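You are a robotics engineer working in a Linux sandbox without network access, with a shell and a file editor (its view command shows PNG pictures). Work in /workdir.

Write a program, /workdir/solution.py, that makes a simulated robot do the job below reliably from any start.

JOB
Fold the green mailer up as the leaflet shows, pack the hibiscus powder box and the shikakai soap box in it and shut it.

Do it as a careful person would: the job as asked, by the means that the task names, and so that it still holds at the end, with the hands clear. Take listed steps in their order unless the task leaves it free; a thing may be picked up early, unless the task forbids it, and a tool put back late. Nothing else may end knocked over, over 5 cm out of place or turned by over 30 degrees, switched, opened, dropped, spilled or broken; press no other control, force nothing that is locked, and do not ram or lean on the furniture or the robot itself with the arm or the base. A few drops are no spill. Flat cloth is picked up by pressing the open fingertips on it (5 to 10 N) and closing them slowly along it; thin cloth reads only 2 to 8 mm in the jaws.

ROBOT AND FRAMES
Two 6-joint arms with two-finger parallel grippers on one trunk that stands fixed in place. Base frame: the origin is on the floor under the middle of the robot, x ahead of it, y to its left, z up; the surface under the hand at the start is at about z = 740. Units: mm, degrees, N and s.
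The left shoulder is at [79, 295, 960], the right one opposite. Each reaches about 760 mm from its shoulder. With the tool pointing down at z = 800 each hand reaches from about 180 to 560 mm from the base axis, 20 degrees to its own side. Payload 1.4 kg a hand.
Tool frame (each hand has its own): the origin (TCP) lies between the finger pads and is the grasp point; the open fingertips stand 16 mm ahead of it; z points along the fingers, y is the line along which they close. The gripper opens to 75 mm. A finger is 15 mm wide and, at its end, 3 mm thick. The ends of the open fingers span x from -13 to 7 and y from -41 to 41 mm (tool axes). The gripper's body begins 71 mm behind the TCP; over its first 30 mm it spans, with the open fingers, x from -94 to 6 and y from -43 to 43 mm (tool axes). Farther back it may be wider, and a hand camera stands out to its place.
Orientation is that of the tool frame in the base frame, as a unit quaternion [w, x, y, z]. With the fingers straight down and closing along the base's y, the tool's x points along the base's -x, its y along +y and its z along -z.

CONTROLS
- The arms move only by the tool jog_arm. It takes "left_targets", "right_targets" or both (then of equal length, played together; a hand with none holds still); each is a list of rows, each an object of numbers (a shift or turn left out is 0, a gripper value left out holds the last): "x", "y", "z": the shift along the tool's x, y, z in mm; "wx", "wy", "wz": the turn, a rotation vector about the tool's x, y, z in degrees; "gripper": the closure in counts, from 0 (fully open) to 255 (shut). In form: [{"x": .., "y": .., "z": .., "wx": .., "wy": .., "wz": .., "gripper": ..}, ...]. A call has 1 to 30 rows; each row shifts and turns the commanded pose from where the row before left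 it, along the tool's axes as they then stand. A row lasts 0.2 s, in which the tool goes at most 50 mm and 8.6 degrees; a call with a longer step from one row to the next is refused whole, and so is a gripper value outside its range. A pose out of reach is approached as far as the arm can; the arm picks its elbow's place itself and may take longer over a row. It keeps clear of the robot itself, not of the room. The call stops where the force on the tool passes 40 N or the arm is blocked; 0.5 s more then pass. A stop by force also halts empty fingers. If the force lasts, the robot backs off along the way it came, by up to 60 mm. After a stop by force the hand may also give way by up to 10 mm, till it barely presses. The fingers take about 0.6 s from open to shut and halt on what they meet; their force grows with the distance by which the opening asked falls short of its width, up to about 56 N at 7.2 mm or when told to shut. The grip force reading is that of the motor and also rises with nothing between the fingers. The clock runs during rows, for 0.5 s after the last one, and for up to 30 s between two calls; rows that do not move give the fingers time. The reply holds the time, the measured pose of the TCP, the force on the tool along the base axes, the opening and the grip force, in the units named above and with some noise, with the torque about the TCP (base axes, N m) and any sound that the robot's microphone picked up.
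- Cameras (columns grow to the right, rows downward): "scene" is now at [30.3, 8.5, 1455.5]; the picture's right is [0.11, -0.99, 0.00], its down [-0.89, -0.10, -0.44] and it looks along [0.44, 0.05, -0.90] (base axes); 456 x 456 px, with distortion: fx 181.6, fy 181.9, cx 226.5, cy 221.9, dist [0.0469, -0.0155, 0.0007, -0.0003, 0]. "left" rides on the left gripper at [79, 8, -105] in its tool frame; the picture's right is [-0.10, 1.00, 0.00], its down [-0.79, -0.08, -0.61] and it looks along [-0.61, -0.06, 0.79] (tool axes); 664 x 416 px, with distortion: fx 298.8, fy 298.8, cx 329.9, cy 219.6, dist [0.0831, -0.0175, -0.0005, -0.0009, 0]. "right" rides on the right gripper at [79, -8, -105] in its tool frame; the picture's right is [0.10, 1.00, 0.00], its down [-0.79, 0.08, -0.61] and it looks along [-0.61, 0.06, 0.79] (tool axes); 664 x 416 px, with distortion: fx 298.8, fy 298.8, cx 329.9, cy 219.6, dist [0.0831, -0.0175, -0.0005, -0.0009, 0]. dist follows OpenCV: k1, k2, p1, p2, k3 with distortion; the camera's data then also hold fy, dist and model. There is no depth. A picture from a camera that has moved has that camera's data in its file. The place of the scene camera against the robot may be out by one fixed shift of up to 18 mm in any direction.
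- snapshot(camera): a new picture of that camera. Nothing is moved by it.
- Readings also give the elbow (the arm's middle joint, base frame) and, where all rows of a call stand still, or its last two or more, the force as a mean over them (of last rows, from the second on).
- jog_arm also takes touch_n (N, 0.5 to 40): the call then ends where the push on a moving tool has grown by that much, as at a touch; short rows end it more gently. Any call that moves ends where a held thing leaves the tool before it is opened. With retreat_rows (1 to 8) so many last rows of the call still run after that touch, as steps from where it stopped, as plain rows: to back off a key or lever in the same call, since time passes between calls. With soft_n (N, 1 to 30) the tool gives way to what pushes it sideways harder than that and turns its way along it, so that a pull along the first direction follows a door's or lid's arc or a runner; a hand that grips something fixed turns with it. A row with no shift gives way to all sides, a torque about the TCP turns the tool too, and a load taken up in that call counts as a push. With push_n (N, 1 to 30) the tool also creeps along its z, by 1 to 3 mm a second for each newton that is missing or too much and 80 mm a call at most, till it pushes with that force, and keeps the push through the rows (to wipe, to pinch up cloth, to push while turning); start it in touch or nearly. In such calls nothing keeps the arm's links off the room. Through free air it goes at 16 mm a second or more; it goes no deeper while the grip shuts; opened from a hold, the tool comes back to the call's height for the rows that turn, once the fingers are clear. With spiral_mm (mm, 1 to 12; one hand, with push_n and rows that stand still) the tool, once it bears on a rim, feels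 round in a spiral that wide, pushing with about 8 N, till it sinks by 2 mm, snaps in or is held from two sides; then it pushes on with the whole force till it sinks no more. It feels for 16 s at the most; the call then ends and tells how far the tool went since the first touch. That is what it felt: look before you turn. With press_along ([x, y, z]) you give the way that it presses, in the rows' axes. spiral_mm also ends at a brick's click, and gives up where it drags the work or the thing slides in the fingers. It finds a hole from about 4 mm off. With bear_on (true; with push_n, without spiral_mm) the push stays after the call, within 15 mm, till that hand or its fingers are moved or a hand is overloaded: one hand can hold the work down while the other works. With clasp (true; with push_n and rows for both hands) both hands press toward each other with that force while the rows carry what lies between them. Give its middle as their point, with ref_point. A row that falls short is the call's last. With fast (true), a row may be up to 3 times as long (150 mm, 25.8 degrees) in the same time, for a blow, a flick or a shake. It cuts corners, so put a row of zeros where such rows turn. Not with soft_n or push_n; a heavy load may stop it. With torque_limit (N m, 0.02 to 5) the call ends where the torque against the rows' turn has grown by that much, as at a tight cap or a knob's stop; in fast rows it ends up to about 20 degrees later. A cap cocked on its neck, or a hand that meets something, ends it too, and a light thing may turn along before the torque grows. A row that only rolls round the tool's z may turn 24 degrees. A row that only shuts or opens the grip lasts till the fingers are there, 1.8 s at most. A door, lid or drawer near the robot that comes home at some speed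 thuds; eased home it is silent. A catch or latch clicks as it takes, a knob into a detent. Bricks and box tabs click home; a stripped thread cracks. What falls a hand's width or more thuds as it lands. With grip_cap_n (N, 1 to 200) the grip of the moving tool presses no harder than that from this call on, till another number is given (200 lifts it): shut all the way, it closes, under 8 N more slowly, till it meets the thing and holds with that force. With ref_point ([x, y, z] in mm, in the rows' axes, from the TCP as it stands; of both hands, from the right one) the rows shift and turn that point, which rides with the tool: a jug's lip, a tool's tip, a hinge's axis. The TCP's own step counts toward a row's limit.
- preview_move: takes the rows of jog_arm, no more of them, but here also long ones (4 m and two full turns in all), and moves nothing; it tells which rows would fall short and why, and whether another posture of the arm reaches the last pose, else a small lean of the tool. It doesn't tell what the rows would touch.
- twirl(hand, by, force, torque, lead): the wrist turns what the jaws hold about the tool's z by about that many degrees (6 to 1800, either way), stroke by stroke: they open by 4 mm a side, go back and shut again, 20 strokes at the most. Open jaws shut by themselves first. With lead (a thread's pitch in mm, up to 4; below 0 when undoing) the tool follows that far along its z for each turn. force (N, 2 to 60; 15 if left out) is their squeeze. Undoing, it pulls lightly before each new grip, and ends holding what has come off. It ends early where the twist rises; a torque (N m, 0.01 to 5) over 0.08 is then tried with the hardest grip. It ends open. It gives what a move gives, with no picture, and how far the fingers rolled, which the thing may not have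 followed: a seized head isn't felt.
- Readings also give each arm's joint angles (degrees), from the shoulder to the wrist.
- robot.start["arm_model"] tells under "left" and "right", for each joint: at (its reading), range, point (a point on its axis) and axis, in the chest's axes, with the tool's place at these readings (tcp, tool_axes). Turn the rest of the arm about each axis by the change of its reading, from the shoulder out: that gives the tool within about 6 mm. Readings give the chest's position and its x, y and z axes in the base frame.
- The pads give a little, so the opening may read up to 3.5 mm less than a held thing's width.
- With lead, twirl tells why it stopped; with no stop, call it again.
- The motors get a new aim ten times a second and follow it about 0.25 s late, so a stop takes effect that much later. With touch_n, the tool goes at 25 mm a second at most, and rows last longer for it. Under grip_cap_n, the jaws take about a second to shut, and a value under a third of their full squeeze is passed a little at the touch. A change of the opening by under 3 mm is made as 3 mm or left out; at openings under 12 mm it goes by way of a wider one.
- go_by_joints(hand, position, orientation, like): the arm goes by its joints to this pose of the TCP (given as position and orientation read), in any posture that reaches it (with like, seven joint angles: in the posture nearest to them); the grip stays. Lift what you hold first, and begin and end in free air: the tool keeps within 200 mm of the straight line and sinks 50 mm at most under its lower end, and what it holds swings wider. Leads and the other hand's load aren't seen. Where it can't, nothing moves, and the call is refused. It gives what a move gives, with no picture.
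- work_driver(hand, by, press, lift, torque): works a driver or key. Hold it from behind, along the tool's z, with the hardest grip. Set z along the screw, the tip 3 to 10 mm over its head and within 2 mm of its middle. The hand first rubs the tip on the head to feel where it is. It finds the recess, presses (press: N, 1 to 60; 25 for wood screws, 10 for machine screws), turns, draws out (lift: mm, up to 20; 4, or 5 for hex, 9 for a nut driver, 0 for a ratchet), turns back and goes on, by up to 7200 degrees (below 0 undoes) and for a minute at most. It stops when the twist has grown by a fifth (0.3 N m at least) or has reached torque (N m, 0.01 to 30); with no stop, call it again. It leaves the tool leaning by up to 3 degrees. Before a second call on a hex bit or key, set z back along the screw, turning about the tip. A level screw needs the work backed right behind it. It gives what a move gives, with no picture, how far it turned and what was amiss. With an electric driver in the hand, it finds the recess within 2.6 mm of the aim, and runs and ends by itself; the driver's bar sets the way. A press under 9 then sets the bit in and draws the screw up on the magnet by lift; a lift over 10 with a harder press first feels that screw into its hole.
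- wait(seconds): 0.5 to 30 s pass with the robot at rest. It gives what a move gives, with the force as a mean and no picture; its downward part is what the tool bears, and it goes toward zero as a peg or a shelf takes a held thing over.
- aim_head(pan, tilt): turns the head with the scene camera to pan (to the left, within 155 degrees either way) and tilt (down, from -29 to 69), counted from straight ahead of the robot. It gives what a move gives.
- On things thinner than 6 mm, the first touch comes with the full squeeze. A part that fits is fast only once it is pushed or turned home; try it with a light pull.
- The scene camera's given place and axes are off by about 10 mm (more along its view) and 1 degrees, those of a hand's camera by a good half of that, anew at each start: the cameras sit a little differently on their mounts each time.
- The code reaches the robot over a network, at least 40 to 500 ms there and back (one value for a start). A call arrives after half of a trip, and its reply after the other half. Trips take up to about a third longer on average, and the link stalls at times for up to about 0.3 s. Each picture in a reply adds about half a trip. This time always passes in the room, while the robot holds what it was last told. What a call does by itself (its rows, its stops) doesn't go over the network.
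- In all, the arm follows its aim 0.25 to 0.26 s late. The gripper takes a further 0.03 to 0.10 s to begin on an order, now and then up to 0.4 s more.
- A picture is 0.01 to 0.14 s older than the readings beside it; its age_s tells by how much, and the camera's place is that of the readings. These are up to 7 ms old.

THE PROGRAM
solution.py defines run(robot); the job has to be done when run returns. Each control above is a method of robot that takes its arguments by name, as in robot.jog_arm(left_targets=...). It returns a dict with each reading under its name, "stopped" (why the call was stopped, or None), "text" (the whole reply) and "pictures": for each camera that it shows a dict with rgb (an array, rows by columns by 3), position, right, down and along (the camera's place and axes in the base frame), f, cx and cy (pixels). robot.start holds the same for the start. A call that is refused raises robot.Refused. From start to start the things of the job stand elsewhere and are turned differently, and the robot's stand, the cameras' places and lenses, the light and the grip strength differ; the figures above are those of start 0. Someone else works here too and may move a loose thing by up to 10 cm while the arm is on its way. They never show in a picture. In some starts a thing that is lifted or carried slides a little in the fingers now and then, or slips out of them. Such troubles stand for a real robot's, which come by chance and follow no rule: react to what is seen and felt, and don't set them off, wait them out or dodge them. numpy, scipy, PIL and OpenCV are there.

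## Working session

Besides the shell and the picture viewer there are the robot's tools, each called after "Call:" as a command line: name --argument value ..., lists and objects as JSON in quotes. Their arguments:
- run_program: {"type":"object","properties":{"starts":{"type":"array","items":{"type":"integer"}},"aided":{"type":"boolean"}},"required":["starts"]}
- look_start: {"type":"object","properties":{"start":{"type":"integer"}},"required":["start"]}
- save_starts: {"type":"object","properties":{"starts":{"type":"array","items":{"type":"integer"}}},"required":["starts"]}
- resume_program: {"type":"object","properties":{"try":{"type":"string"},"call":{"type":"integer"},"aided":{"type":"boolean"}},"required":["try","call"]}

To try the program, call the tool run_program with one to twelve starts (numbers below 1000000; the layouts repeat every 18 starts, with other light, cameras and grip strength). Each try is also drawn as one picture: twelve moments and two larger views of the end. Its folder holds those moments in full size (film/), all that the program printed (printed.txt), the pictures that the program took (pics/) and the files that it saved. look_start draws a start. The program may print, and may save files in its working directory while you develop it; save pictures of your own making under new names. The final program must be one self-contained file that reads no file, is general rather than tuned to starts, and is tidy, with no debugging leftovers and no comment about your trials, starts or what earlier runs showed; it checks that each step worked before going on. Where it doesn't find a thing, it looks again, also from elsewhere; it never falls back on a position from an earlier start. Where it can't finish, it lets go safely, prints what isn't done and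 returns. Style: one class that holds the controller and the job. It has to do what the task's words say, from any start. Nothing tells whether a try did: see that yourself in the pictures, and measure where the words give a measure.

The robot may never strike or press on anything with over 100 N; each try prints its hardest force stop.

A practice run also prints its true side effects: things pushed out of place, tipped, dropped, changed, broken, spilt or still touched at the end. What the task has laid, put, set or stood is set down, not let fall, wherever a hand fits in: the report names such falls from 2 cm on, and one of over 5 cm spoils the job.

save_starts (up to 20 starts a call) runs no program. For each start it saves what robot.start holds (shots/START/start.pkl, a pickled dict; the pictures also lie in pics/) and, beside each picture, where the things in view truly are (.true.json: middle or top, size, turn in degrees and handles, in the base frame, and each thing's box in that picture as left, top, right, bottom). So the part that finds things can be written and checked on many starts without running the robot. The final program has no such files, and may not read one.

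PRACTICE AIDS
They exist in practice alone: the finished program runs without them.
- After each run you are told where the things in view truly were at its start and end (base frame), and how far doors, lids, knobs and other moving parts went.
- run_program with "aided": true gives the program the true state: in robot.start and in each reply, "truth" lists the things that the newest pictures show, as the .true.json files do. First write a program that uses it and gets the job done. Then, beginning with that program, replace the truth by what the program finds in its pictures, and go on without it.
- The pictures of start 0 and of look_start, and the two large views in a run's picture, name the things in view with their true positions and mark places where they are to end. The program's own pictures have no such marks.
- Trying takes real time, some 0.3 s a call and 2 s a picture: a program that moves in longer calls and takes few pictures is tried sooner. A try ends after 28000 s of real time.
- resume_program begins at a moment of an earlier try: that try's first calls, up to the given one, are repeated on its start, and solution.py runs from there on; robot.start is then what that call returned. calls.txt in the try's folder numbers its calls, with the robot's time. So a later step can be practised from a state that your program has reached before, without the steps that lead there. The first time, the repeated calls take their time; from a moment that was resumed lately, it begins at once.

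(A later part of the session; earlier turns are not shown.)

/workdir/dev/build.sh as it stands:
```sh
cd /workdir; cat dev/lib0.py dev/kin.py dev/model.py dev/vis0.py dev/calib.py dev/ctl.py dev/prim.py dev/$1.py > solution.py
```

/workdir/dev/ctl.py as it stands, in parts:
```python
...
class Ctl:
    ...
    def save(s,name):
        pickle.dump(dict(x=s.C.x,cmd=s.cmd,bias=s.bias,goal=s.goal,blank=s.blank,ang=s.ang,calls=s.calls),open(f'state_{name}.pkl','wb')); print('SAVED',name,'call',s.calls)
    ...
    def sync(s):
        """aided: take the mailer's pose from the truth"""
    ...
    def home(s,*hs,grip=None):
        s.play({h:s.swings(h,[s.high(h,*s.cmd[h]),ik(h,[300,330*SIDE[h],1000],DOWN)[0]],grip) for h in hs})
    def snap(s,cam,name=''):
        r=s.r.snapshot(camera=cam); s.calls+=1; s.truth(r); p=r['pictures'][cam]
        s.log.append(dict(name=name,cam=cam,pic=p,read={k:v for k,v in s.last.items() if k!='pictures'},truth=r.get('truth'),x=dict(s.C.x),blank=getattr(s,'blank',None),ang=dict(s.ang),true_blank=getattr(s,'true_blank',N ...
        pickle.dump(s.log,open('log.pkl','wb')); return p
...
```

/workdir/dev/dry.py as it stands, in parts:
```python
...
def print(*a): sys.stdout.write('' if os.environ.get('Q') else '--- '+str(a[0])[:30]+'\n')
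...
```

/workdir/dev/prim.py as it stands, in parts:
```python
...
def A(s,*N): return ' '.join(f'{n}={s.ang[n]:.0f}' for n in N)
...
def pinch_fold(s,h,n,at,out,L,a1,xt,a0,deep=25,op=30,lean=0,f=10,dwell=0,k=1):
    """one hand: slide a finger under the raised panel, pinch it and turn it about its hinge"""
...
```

Call:
resume_program --try "047_start13" --call 199 --aided true

```text
start 13: the program ran to its end; ended at 430 s after 29 calls; force stops 0; side effects: none; picture: runs/048_start13/film.png
truly, at the start (base frame, mm): green mailer middle [409.0, -35.0, 741.0], turned -80.0 degrees; hibiscus powder box middle [502.0, 205.0, 749.0], turned 17.0 degrees; green mailer inside top [413.0, -35.0, 743.0], turned -80.0 degrees; shikakai soap box middle [372.0, 252.0, 749.0], turned -177.0 degrees; green mailer left inner wall middle [376.0, 156.0, 741.0], turned to 0.0 degrees (shut 90.0, open 0.0); green mailer left wall top middle [382.0, 122.0, 741.0], turned to 0.0 degrees (shut 90.0, open 0.0); green mailer left outer wall middle [388.0, 88.0, 741.0], turned to -0.0 degrees (shut 90.0, open 0.0); green mailer left front ear middle [304.0, 63.0, 741.0], turned to -0.0 degrees (shut 90.0, open 0.0); folded uniform shorts middle [378.0, -617.0, 763.0], turned -90.0 degrees; green mailer left back ear middle [475.0, 93.0, 741.0], turned to 0.0 degrees (shut 90.0, open 0.0); folded uniform shorts middle [366.0, -627.0, 747.0], turned -91.0 degrees; green mailer right inner wall middle [442.0, -227.0, 741.0], turned to 0.0 degrees (shut 90.0, open 0.0); green mailer left lid wing middle [563.0, 98.0, 741.0], turned to 0.0 degrees (shut 90.0, open 0.0); green mailer front wall middle [323.0, -50.0, 741.0], turned to 0.0 degrees (shut 90.0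, open 0.0); green mailer right front ear middle [343.0, -163.0, 741.0], turned to -0.0 degrees (shut 90.0, open 0.0); green mailer right wall top middle [436.0, -193.0, 741.0], turned to 0.0 degrees (shut 90.0, open 0.0)
truly, at the end (base frame, mm): green mailer middle [366.0, -81.0, 741.0], turned 20.0 degrees; hibiscus powder box middle [502.0, 205.0, 749.0], turned 17.0 degrees; green mailer inside top [364.0, -77.0, 743.0], turned 20.0 degrees; shikakai soap box middle [370.0, 256.0, 749.0], turned -173.0 degrees; green mailer tuck flap middle [305.0, 81.0, 905.0], turned to -1.1 degrees (shut 90.0, open 0.0); green mailer left front ear middle [282.0, -185.0, 769.0], turned to 0.1 degrees (shut 90.0, open 0.0); green mailer front wall middle [390.0, -146.0, 770.0], turned to 65.8 degrees (shut 90.0, open 0.0); green mailer right lid wing middle [422.0, 69.0, 841.0], turned to 11.7 degrees (shut 90.0, open 0.0); green mailer left wall top middle [216.0, -137.0, 742.0], turned to -0.1 degrees (shut 90.0, open 0.0); green mailer left outer wall middle [248.0, -124.0, 742.0], turned to 0.0 degrees (shut 90.0, open 0.0); green mailer left inner wall middle [184.0, -149.0, 741.0], turned to 0.1 degrees (shut 90.0, open 0.0); green mailer lid middle [322.0, 36.0, 838.0], turned to -0.6 degrees (shut 90.0, open 0.0); green mailer left back ear middle [232.0, -52.0, 766.0], turned to 0.1 degrees (shut 90.0, open 0.0); green mailer left lid wing middle [223.0, -1.0, 838.0], turned to 0.1 degrees (shut 90.0, open 0.0); folded uniform shorts middle [378.0, -617.0, 763.0], turned -90.0 degrees; green mailer right front ear middle [497.0, -105.0, 769.0], turned to 0.0 degrees (shut 90.0, open 0.0)
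truly, parts that move: green mailer left inner wall turns from 90 (shut) to 0 (open) degrees: 0 at the start, 0 to 0.1 on the way, 0.1 at the end; green mailer left wall top turns from 90 (shut) to 0 (open) degrees: 0 at the start, -0.1 to 0 on the way, -0.1 at the end; green mailer left outer wall turns from 90 (shut) to 0 (open) degrees: -0 at the start, -0.1 to 0.2 on the way, 0 at the end; green mailer left front ear turns from 90 (shut) to 0 (open) degrees: -0 at the start, -0.1 to 0.1 on the way, 0.1 at the end; green mailer left back ear turns from 90 (shut) to 0 (open) degrees: 0 at the start, 0 to 0.1 on the way, 0.1 at the end; green mailer right inner wall turns from 90 (shut) to 0 (open) degrees: 0 at the start, 0 to 0.1 on the way, 0.1 at the end; green mailer left lid wing turns from 90 (shut) to 0 (open) degrees: 0 at the start, 0 to 0.1 on the way, 0.1 at the end; green mailer front wall turns from 90 (shut) to 0 (open) degrees: 0 at the start, -0.2 to 125.7 on the way, 65.8 at the end
front rest 25.7 [363.4 -80.   20.1]
front rest 65.8 [365.6 -80.8  20.3]
front=66 back=55 [365.8 -81.   20. ]
SAVED front call 228
```

```bash
cd /workdir; cat $(ls -d runs/*|tail -1)/trace.txt
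```

```text
200 r* g25,-127,53 e-2,2,1 F-4,5,2 op30.2/0 mv0,0,0,0,0 fearR=0 innerR=0 innerL=0 topR=0 outerR=0 topL=0 outerL=0 fearL=0 front=7 bearR=0 bearL=0 wingL=0 back=55 lid=-1 tuck=-1 wingR=12
201 r* g25,-127,9 e-3,1,-1 F3,-5,-3 op30.2/0 mv0,0,0,0,0 
202 r* g25,-127,9 e1,-1,1 F-2,1,-1 op30.2/0 mv0,0,0,0,0 
203 r* g25,-127,9 e-0,-0,1 F0,-1,-0 op30.2/0 mv0,0,0,0,0 
204 r* g25,-102,3 e3,-10,1 F1,-6,3 op30.0/0 mv0,0,0,0,0 
205 r* g25,-108,21 e-2,-1,-5 F1,-1,-3 op30.2/0 mv-2,1,4,-1,4 
206 r* g25,-61,1 e-0,2,5 F-2,1,2 op2.3/54 mv1,0,3,0,3 front=21
207 r* g25,-61,1 e-1,-3,-7 F2,-3,8 op2.9/54 mv0,-3,0,0,0 front=34
208 r* g25,-61,1 e-1,-4,-6 F3,-1,8 op2.9/54 mv0,-3,0,0,0 front=48
209 r* g25,-61,1 e-1,-7,-5 F-1,1,11 op2.7/54 mv-0,-4,0,0,0 front=56
210 r* g25,-61,1 e1,1,0 F-4,3,2 op2.3/54 mv1,-1,1,0,0 front=29
211 r* g25,-85,15 e1,1,1 F-1,2,0 op30.4/0 mv1,-1,0,0,0 front=26
213 r* g25,-119,79 e1,-1,-0 F1,1,1 op30.4/0 mv-0,0,0,-0,0 
214 r* g25,-119,39 e-1,-0,1 F-1,1,1 op30.4/0 mv-0,0,0,-0,0 
215 r* g25,-119,39 e-2,0,-0 F-1,1,1 op30.4/0 mv-0,0,0,-0,0 
216 r* g25,-119,39 e1,1,-1 F-2,2,1 op30.4/0 mv-0,0,0,-0,0 
217 r* g25,-119,39 e0,-1,-0 F0,0,0 op30.4/0 mv-0,0,0,-0,0 
218 r* g25,-88,24 e-2,-1,-4 F0,-1,-2 op30.4/0 mv-0,0,0,-0,0 
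219 r* g25,-56,1 e-1,0,1 F-1,0,1 op2.5/54 mv2,0,1,-0,0 
220 r* g25,-56,1 e-2,-5,-4 F4,-1,11 op2.5/54 mv1,-2,0,1,0 front=63
221 r* g25,-56,1 e-3,-5,-4 F-3,-0,8 op2.5/54 mv0,-3,0,1,0 front=94
222 r* g25,-56,1 e-2,-5,-3 F-1,0,7 op2.5/53 mv1,-2,0,1,0 front=125
224 r* g25,-56,1 e0,-2,-0 F3,-1,-1 op2.5/54 mv2,-2,1,-0,0 front=66
225 r* g25,-73,38 e-3,0,-6 F2,1,-1 op30.4/0 mv2,-2,0,-0,0 
227  mv0,-0,0,-0,0 
```

```bash
cd /workdir; cat > dev/e27.py <<'EOF'
def run(robot):
    s=Ctl(robot,('048_start13','front')); h='right'; N=('front',)
    pinch_fold(s,h,'front',(-15,-56.5),-Y,63,146,-X,s.ang['front'],dwell=10,lean=35)
    s.home(h); s.snap('scene'); s.sync(); print(A(s,*N,'back'),s.blank); s.save('front')
EOF
cd dev; python3 dry.py e27 | grep -v 'front:-4' | head -30; sh build.sh e27
```

```text
r [-15 -56   1] m31 lid:5(body) wingL:4(motor)
r [-15 -56   1] m25 back:-4(body) lid:-16(motor) tuck:-3(motor) topL:6(cam) innerL:6(cam) bearL:3(body) wingL:-18(motor)
--- front
--- front=77 back=55
```

Call:
resume_program --try "048_start13" --call 228 --aided true

```text
start 13: the program ran to its end; ended at 464 s after 14 calls; force stops 0; side effects: none; picture: runs/049_start13/film.png
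truly, at the start (base frame, mm): green mailer middle [409.0, -35.0, 741.0], turned -80.0 degrees; hibiscus powder box middle [502.0, 205.0, 749.0], turned 17.0 degrees; green mailer inside top [413.0, -35.0, 743.0], turned -80.0 degrees; shikakai soap box middle [372.0, 252.0, 749.0], turned -177.0 degrees; green mailer left inner wall middle [376.0, 156.0, 741.0], turned to 0.0 degrees (shut 90.0, open 0.0); green mailer left wall top middle [382.0, 122.0, 741.0], turned to 0.0 degrees (shut 90.0, open 0.0); green mailer left outer wall middle [388.0, 88.0, 741.0], turned to -0.0 degrees (shut 90.0, open 0.0); green mailer left front ear middle [304.0, 63.0, 741.0], turned to -0.0 degrees (shut 90.0, open 0.0); folded uniform shorts middle [378.0, -617.0, 763.0], turned -90.0 degrees; green mailer left back ear middle [475.0, 93.0, 741.0], turned to 0.0 degrees (shut 90.0, open 0.0); folded uniform shorts middle [366.0, -627.0, 747.0], turned -91.0 degrees; green mailer right inner wall middle [442.0, -227.0, 741.0], turned to 0.0 degrees (shut 90.0, open 0.0); green mailer left lid wing middle [563.0, 98.0, 741.0], turned to 0.0 degrees (shut 90.0, open 0.0); green mailer front wall middle [323.0, -50.0, 741.0], turned to 0.0 degrees (shut 90.0, open 0.0); green mailer right front ear middle [343.0, -163.0, 741.0], turned to -0.0 degrees (shut 90.0, open 0.0); green mailer right wall top middle [436.0, -193.0, 741.0], turned to 0.0 degrees (shut 90.0, open 0.0)
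truly, at the end (base frame, mm): green mailer middle [365.0, -82.0, 741.0], turned 21.0 degrees; hibiscus powder box middle [502.0, 205.0, 749.0], turned 17.0 degrees; green mailer inside top [364.0, -78.0, 743.0], turned 21.0 degrees; shikakai soap box middle [370.0, 256.0, 749.0], turned -173.0 degrees; green mailer tuck flap middle [297.0, 97.0, 890.0], turned to -1.0 degrees (shut 90.0, open 0.0); green mailer left front ear middle [281.0, -184.0, 770.0], turned to -8.0 degrees (shut 90.0, open 0.0); green mailer front wall middle [387.0, -141.0, 772.0], turned to 78.5 degrees (shut 90.0, open 0.0); green mailer right lid wing middle [416.0, 79.0, 833.0], turned to 11.7 degrees (shut 90.0, open 0.0); green mailer left wall top middle [216.0, -139.0, 742.0], turned to -0.2 degrees (shut 90.0, open 0.0); green mailer left outer wall middle [248.0, -126.0, 742.0], turned to 0.4 degrees (shut 90.0, open 0.0); green mailer lid middle [317.0, 44.0, 829.0], turned to -1.4 degrees (shut 90.0, open 0.0); green mailer left inner wall middle [184.0, -151.0, 742.0], turned to 0.1 degrees (shut 90.0, open 0.0); green mailer left back ear middle [230.0, -52.0, 764.0], turned to 0.0 degrees (shut 90.0, open 0.0); green mailer left lid wing middle [218.0, 7.0, 830.0], turned to 0.1 degrees (shut 90.0, open 0.0); folded uniform shorts middle [378.0, -617.0, 763.0], turned -90.0 degrees; green mailer right front ear middle [496.0, -103.0, 770.0], turned to -8.0 degrees (shut 90.0, open 0.0)
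truly, parts that move: green mailer left inner wall turns from 90 (shut) to 0 (open) degrees: 0 at the start, 0 to 0.1 on the way, 0.1 at the end; green mailer left wall top turns from 90 (shut) to 0 (open) degrees: 0 at the start, -0.2 to 0 on the way, -0.2 at the end; green mailer left outer wall turns from 90 (shut) to 0 (open) degrees: -0 at the start, -0.1 to 0.4 on the way, 0.4 at the end; green mailer left front ear turns from 90 (shut) to 0 (open) degrees: -0 at the start, -20 to 0.1 on the way, -8 at the end; green mailer left back ear turns from 90 (shut) to 0 (open) degrees: 0 at the start, 0 to 0.1 on the way, 0 at the end; green mailer right inner wall turns from 90 (shut) to 0 (open) degrees: 0 at the start, 0 to 0.1 on the way, 0.1 at the end; green mailer left lid wing turns from 90 (shut) to 0 (open) degrees: 0 at the start, 0 to 0.1 on the way, 0.1 at the end; green mailer front wall turns from 90 (shut) to 0 (open) degrees: 0 at the start, 0 to 145.2 on the way, 78.5 at the end
front rest 78.5 [365.  -82.   20.7]
front=78 back=49 [365.1 -82.1  20.7]
SAVED front call 242
```

```bash
cd /workdir; tail -8 $(ls -d runs/*|tail -1)/trace.txt
```

```text
232 r* g-15,-66,39 e-0,0,1 F-0,-0,2 op30.4/0 mv0,-0,0,-0,0 
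233 r* g-15,-56,1 e-2,1,1 F-1,1,1 op2.5/54 mv-2,3,1,-0,0 
234 r* g-15,-56,1 e-4,-0,-1 F1,2,10 op2.5/54 mv-2,3,0,-0,0 front=95
235 r* g-15,-56,1 e-4,1,-1 F0,-0,6 op2.5/54 mv-2,3,0,1,0 front=125
236 r* g-15,-56,1 e-3,1,2 F-4,-2,12 op2.7/54 mv-2,2,2,1,2 fearR=-8 fearL=-8 front=142 back=40
238 r* g-15,-56,1 e-1,-2,2 F-2,0,1 op2.5/54 mv-1,-1,1,1,0 front=79 back=49
239 r* g-15,-65,40 e-3,2,-3 F0,0,-2 op29.4/0 mv-1,-1,0,1,0 
241  mv0,0,0,0,0 
```

```bash
cd /workdir; ls; wc -l dev/*.py; cat dev/build.sh; cat dev/lib0.py dev/kin.py dev/model.py
```

```text
dev
geo.py
pics
runs
shots
solution.py
start0
    9 dev/an.py
   64 dev/calib.py
   12 dev/cam.py
   10 dev/crop.py
  170 dev/ctl.py
   56 dev/dry.py
   26 dev/e1.py
   35 dev/e10.py
   24 dev/e11.py
   38 dev/e12.py
   16 dev/e13.py
   24 dev/e14.py
   25 dev/e15.py
   20 dev/e16.py
   20 dev/e17.py
   18 dev/e18.py
   11 dev/e19.py
   22 dev/e2.py
    7 dev/e20.py
    4 dev/e21.py
   10 dev/e22.py
   11 dev/e23.py
   10 dev/e24.py
    9 dev/e25.py
    7 dev/e26.py
    4 dev/e27.py
   16 dev/e3.py
   26 dev/e4.py
   19 dev/e5.py
   18 dev/e6.py
   33 dev/e7.py
   24 dev/e8.py
   33 dev/e9.py
  116 dev/geom.py
   30 dev/kin.py
   49 dev/lib0.py
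   39 dev/model.py
   13 dev/mont.py
  123 dev/prim.py
   40 dev/vis0.py
   17 dev/zero.py
 1258 total
cd /workdir; cat dev/lib0.py dev/kin.py dev/model.py dev/vis0.py dev/calib.py dev/ctl.py dev/prim.py dev/$1.py > solution.py
import numpy as np, cv2, pickle, os, sys
from scipy.spatial.transform import Rotation as Rot
from PIL import Image
np.set_printoptions(precision=1,suppress=True,linewidth=200)
def quatR(q): return Rot.from_quat([q[1],q[2],q[3],q[0]]).as_matrix()
def Rquat(R):
    x,y,z,w=Rot.from_matrix(R).as_quat(); return [float(w),float(x),float(y),float(z)]
def rot(axis,deg): 
    a=np.asarray(axis,float); return Rot.from_rotvec(a/np.linalg.norm(a)*np.radians(deg)).as_matrix()
def unit(v):
    v=np.asarray(v,float); return v/np.linalg.norm(v)
DOWN=np.diag([-1.,1,-1])
X,Y,Z=np.eye(3)
class Bot:
    def __init__(s,robot):
        s.r=robot; s.last=robot.start
        s.cmd={h:s.pose(h) for h in ('left','right')}
    def pose(s,h):
        return np.array(s.last[h+'_position'],float),quatR(s.last[h+'_orientation'])
    def rows(s,h,p,R,n):
        p0,R0=s.cmd[h]; rv=Rot.from_matrix(R0.T@R).as_rotvec()
        out=[];Rk=R0
        for k in range(n):
            d=Rk.T@(p-p0)/n; w=np.degrees(rv)/n
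            out.append(dict(x=d[0],y=d[1],z=d[2],wx=w[0],wy=w[1],wz=w[2]))
            Rk=Rk@Rot.from_rotvec(rv/n).as_matrix()
        return out
    def go(s,grip=None,step=40,**kw):
        T={h:kw.pop(h) for h in ('left','right') if h in kw}
        n=1
        for h,(p,R) in T.items():
            p0,R0=s.cmd[h]
            n=max(n,int(np.ceil(np.linalg.norm(np.array(p)-p0)/step)),int(np.ceil(np.degrees(Rot.from_matrix(R0.T@R).magnitude())/8)))
        rows={h:s.rows(h,np.array(p,float),R,n) for h,(p,R) in T.items()}
        if grip is not None:
            for h in rows: rows[h][0]['gripper']=grip
        for k in range(0,n,30):
            s.last=s.r.jog_arm(**{h+'_targets':[{a:float(b) for a,b in r.items()} for r in rows[h][k:k+30]] for h in rows},**kw)
        for h,(p,R) in T.items():
            s.cmd[h]=(np.array(p,float),R)
            pm,Rm=s.pose(h)
            if getattr(s,'verbose',0): print('t',s.last['time'],h,'cmd',np.array(p,float),'err',pm-p,'rot',np.degrees(Rot.from_matrix(Rm@R.T).as_rotvec()),'F',s.last[h+'_wrist_force'],'q',s.last[h+'_joint angles'],s.last['stopped'])
        return s.last
    def snap(s,cam,name=None):
        r=s.r.snapshot(camera=cam)
        if not hasattr(s,'log'): s.log=[]
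        s.log.append(dict(name=name,cam=cam,pic=r['pictures'][cam],read={k:v for k,v in s.last.items() if k not in('pictures',)},truth=r.get('truth')))
        pickle.dump(s.log,open('log.pkl','wb'))
        return r['pictures'][cam]
QLIM=np.array([[-148,173],[-88,118],[2,175],[-88,88],[2,178],[-118,118]],float)
SIDE={'left':1,'right':-1}
def Rx(a):
    c,s=np.cos(np.radians(a)),np.sin(np.radians(a)); return np.array([[1,0,0],[0,c,-s],[0,s,c]])
def Ry(a):
    c,s=np.cos(np.radians(a)),np.sin(np.radians(a)); return np.array([[c,0,s],[0,1,0],[-s,0,c]])
def Rz(a):
    c,s=np.cos(np.radians(a)),np.sin(np.radians(a)); return np.array([[c,-s,0],[s,c,0],[0,0,1]])
def fk(h,q,full=False):
    s=SIDE[h]; R=Rz(-s*q[0]); b=np.array([60,300.*s,960]); sh=b+R@[20,0,0]
    R2=R@Ry(q[1]); el=sh+R2@[0,0,264]
    R3=R2@Ry(q[2]-90); wr=el+R3@[245,0,60]
    R4=R3@Ry(q[3]-90); W=wr+R4@[0,0,-74]
    R5=R4@Rx(s*(q[4]-90)); R6=R5@Rz(s*q[5])
    p=W+R6@[-44,0,-166.3]
    if full: return p,R6@DOWN,[b,sh,el,wr,W],[-s*Z,R[:,1],R[:,1],R[:,1],s*R4[:,0],s*R5[:,2]]
    return p,R6@DOWN
def ik(h,p,Rt):
    s=SIDE[h]; R6=Rt@DOWN; W=np.asarray(p,float)-R6@[-44,0,-166.3]-[60,300.*s,960]
    a=np.degrees(np.arctan2(W[1],W[0])); M=Rz(-a)@R6
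    pitch=np.degrees(np.arctan2(M[0,2],M[2,2])); side=np.degrees(-np.arcsin(np.clip(M[1,2],-1,1))); roll=np.degrees(np.arctan2(M[1,0],M[1,1]))
    w=np.array([np.hypot(W[0],W[1])-20,0,W[2]])-Ry(pitch)@[0,0,-74]
    d=np.hypot(w[0],w[2]); L=np.hypot(245,60)
    c=(d*d-264**2-L*L)/(2*264*L)
    bend=np.degrees(np.arccos(np.clip(c,-1,1)))
    q2=np.degrees(np.arctan2(w[0],w[2])-np.arctan2(L*np.sin(np.radians(bend)),264+L*np.cos(np.radians(bend))))
    q3=bend+np.degrees(np.arctan2(60,245))
    q=np.array([-s*a,q2,q3,pitch+180-q2-q3,90+s*side,s*roll])
    m=min((q-QLIM[:,0]).min(),(QLIM[:,1]-q).min(),(264+L-d)/2)
    return q,m
TABLE=740.0
THICK=2.7
def _mirror(poly): return [(-x,y) for x,y in poly[::-1]]
def _whole(half): return half+_mirror(half)
_EAR=[(89.9,60),(138.5,60.5),(142.3,64),(142.3,102),(117,115.8),(89.9,117.8)]
_WING=[(82,122),(90,124),(101,128.5),(112.5,137),(125,151),(136,168),(136,204),(82,222.7)]
# name: (parent, point on the hinge, hinge axis, outline in the flat blank)
PANELS={'base':(None,(0,0),(1,0),_whole([(93.3,-56.5),(93.3,56.5)])),
 'front':('base',(0,-56.5),(-1,0),_whole([(4,-109.6),(8,-112.5),(10.5,-119.5),(89.9,-119.5),(89.9,-56.5)])),
 'back':('base',(0,56.5),(1,0),_whole([(89.9,56.5),(89.9,119.6)])),
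 'lid':('back',(0,119.6),(1,0),_whole([(82,119.6),(82,229.3)])),
 'tuck':('lid',(0,229.3),(1,0),_whole([(77.5,229.3),(77.5,265),(76,273),(71.5,279.2),(65.3,283.5),(58,285.3)]))}
for _n,_s in (('R',1),('L',-1)):
    _m=(lambda p:p) if _s>0 else _mirror
    PANELS['outer'+_n]=('base',(93.3*_s,0),(0,-_s),_m([(93.3,-58),(156.2,-58),(156.2,58),(93.3,58)]))
    PANELS['top'+_n]=('outer'+_n,(156.2*_s,0),(0,-_s),_m([(156.2,-53.5),(163.1,-53.5),(163.1,53.5),(156.2,53.5)]))
    PANELS['inner'+_n]=('top'+_n,(163.1*_s,0),(0,-_s),_m([(163.1,-53.5),(225.3,-50.6),(225.3,50.6),(163.1,53.5)]))
    PANELS['bear'+_n]=('back',(89.9*_s,88),(0,-_s),_m(_EAR))
    PANELS['fear'+_n]=('front',(89.9*_s,-88),(0,-_s),_m([(x,-y) for x,y in _EAR[::-1]]))
    PANELS['wing'+_n]=('lid',(82*_s,172),(0,-_s),_m(_WING))
SLOTS=[[(s*83.7,t*18.3),(s*88.7,t*18.3),(s*88.7,t*42),(s*83.7,t*42)] for s in (1,-1) for t in (1,-1)]
def frames(ang):
    """Pose (R,t) of each panel: flat blank coordinates (z from the card's middle) to the mailer frame (z from the table)."""
    F={}
    for n,(par,pt,ax,_) in PANELS.items():
        if par is None: F[n]=(np.eye(3),np.array([0,0,THICK/2])); continue
        R=rot([*ax,0],ang.get(n,0.)); p=np.array([*pt,0.]); Rp,tp=F[par]
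        F[n]=(Rp@R,Rp@(p-R@p)+tp)
    return F
def outline_samples(step=4.):
    P=[];N=[]
    polys=[np.array(v[3],'f4') for v in PANELS.values()]
    for poly in polys:
        for a,b in zip(poly,np.roll(poly,-1,0)):
            L=np.linalg.norm(b-a); d=(b-a)/L; n=np.array([d[1],-d[0]]); k=int(L/step)
            for t in (np.arange(k)+.5)/max(k,1):
                p=a+t*(b-a)
                if all(cv2.pointPolygonTest(o,tuple(map(float,p+n*e)),False)<0 for o in polys for e in (1,4,7)): P.append([*p,0]);N.append([*n,0])
    return np.array(P),np.array(N)
```

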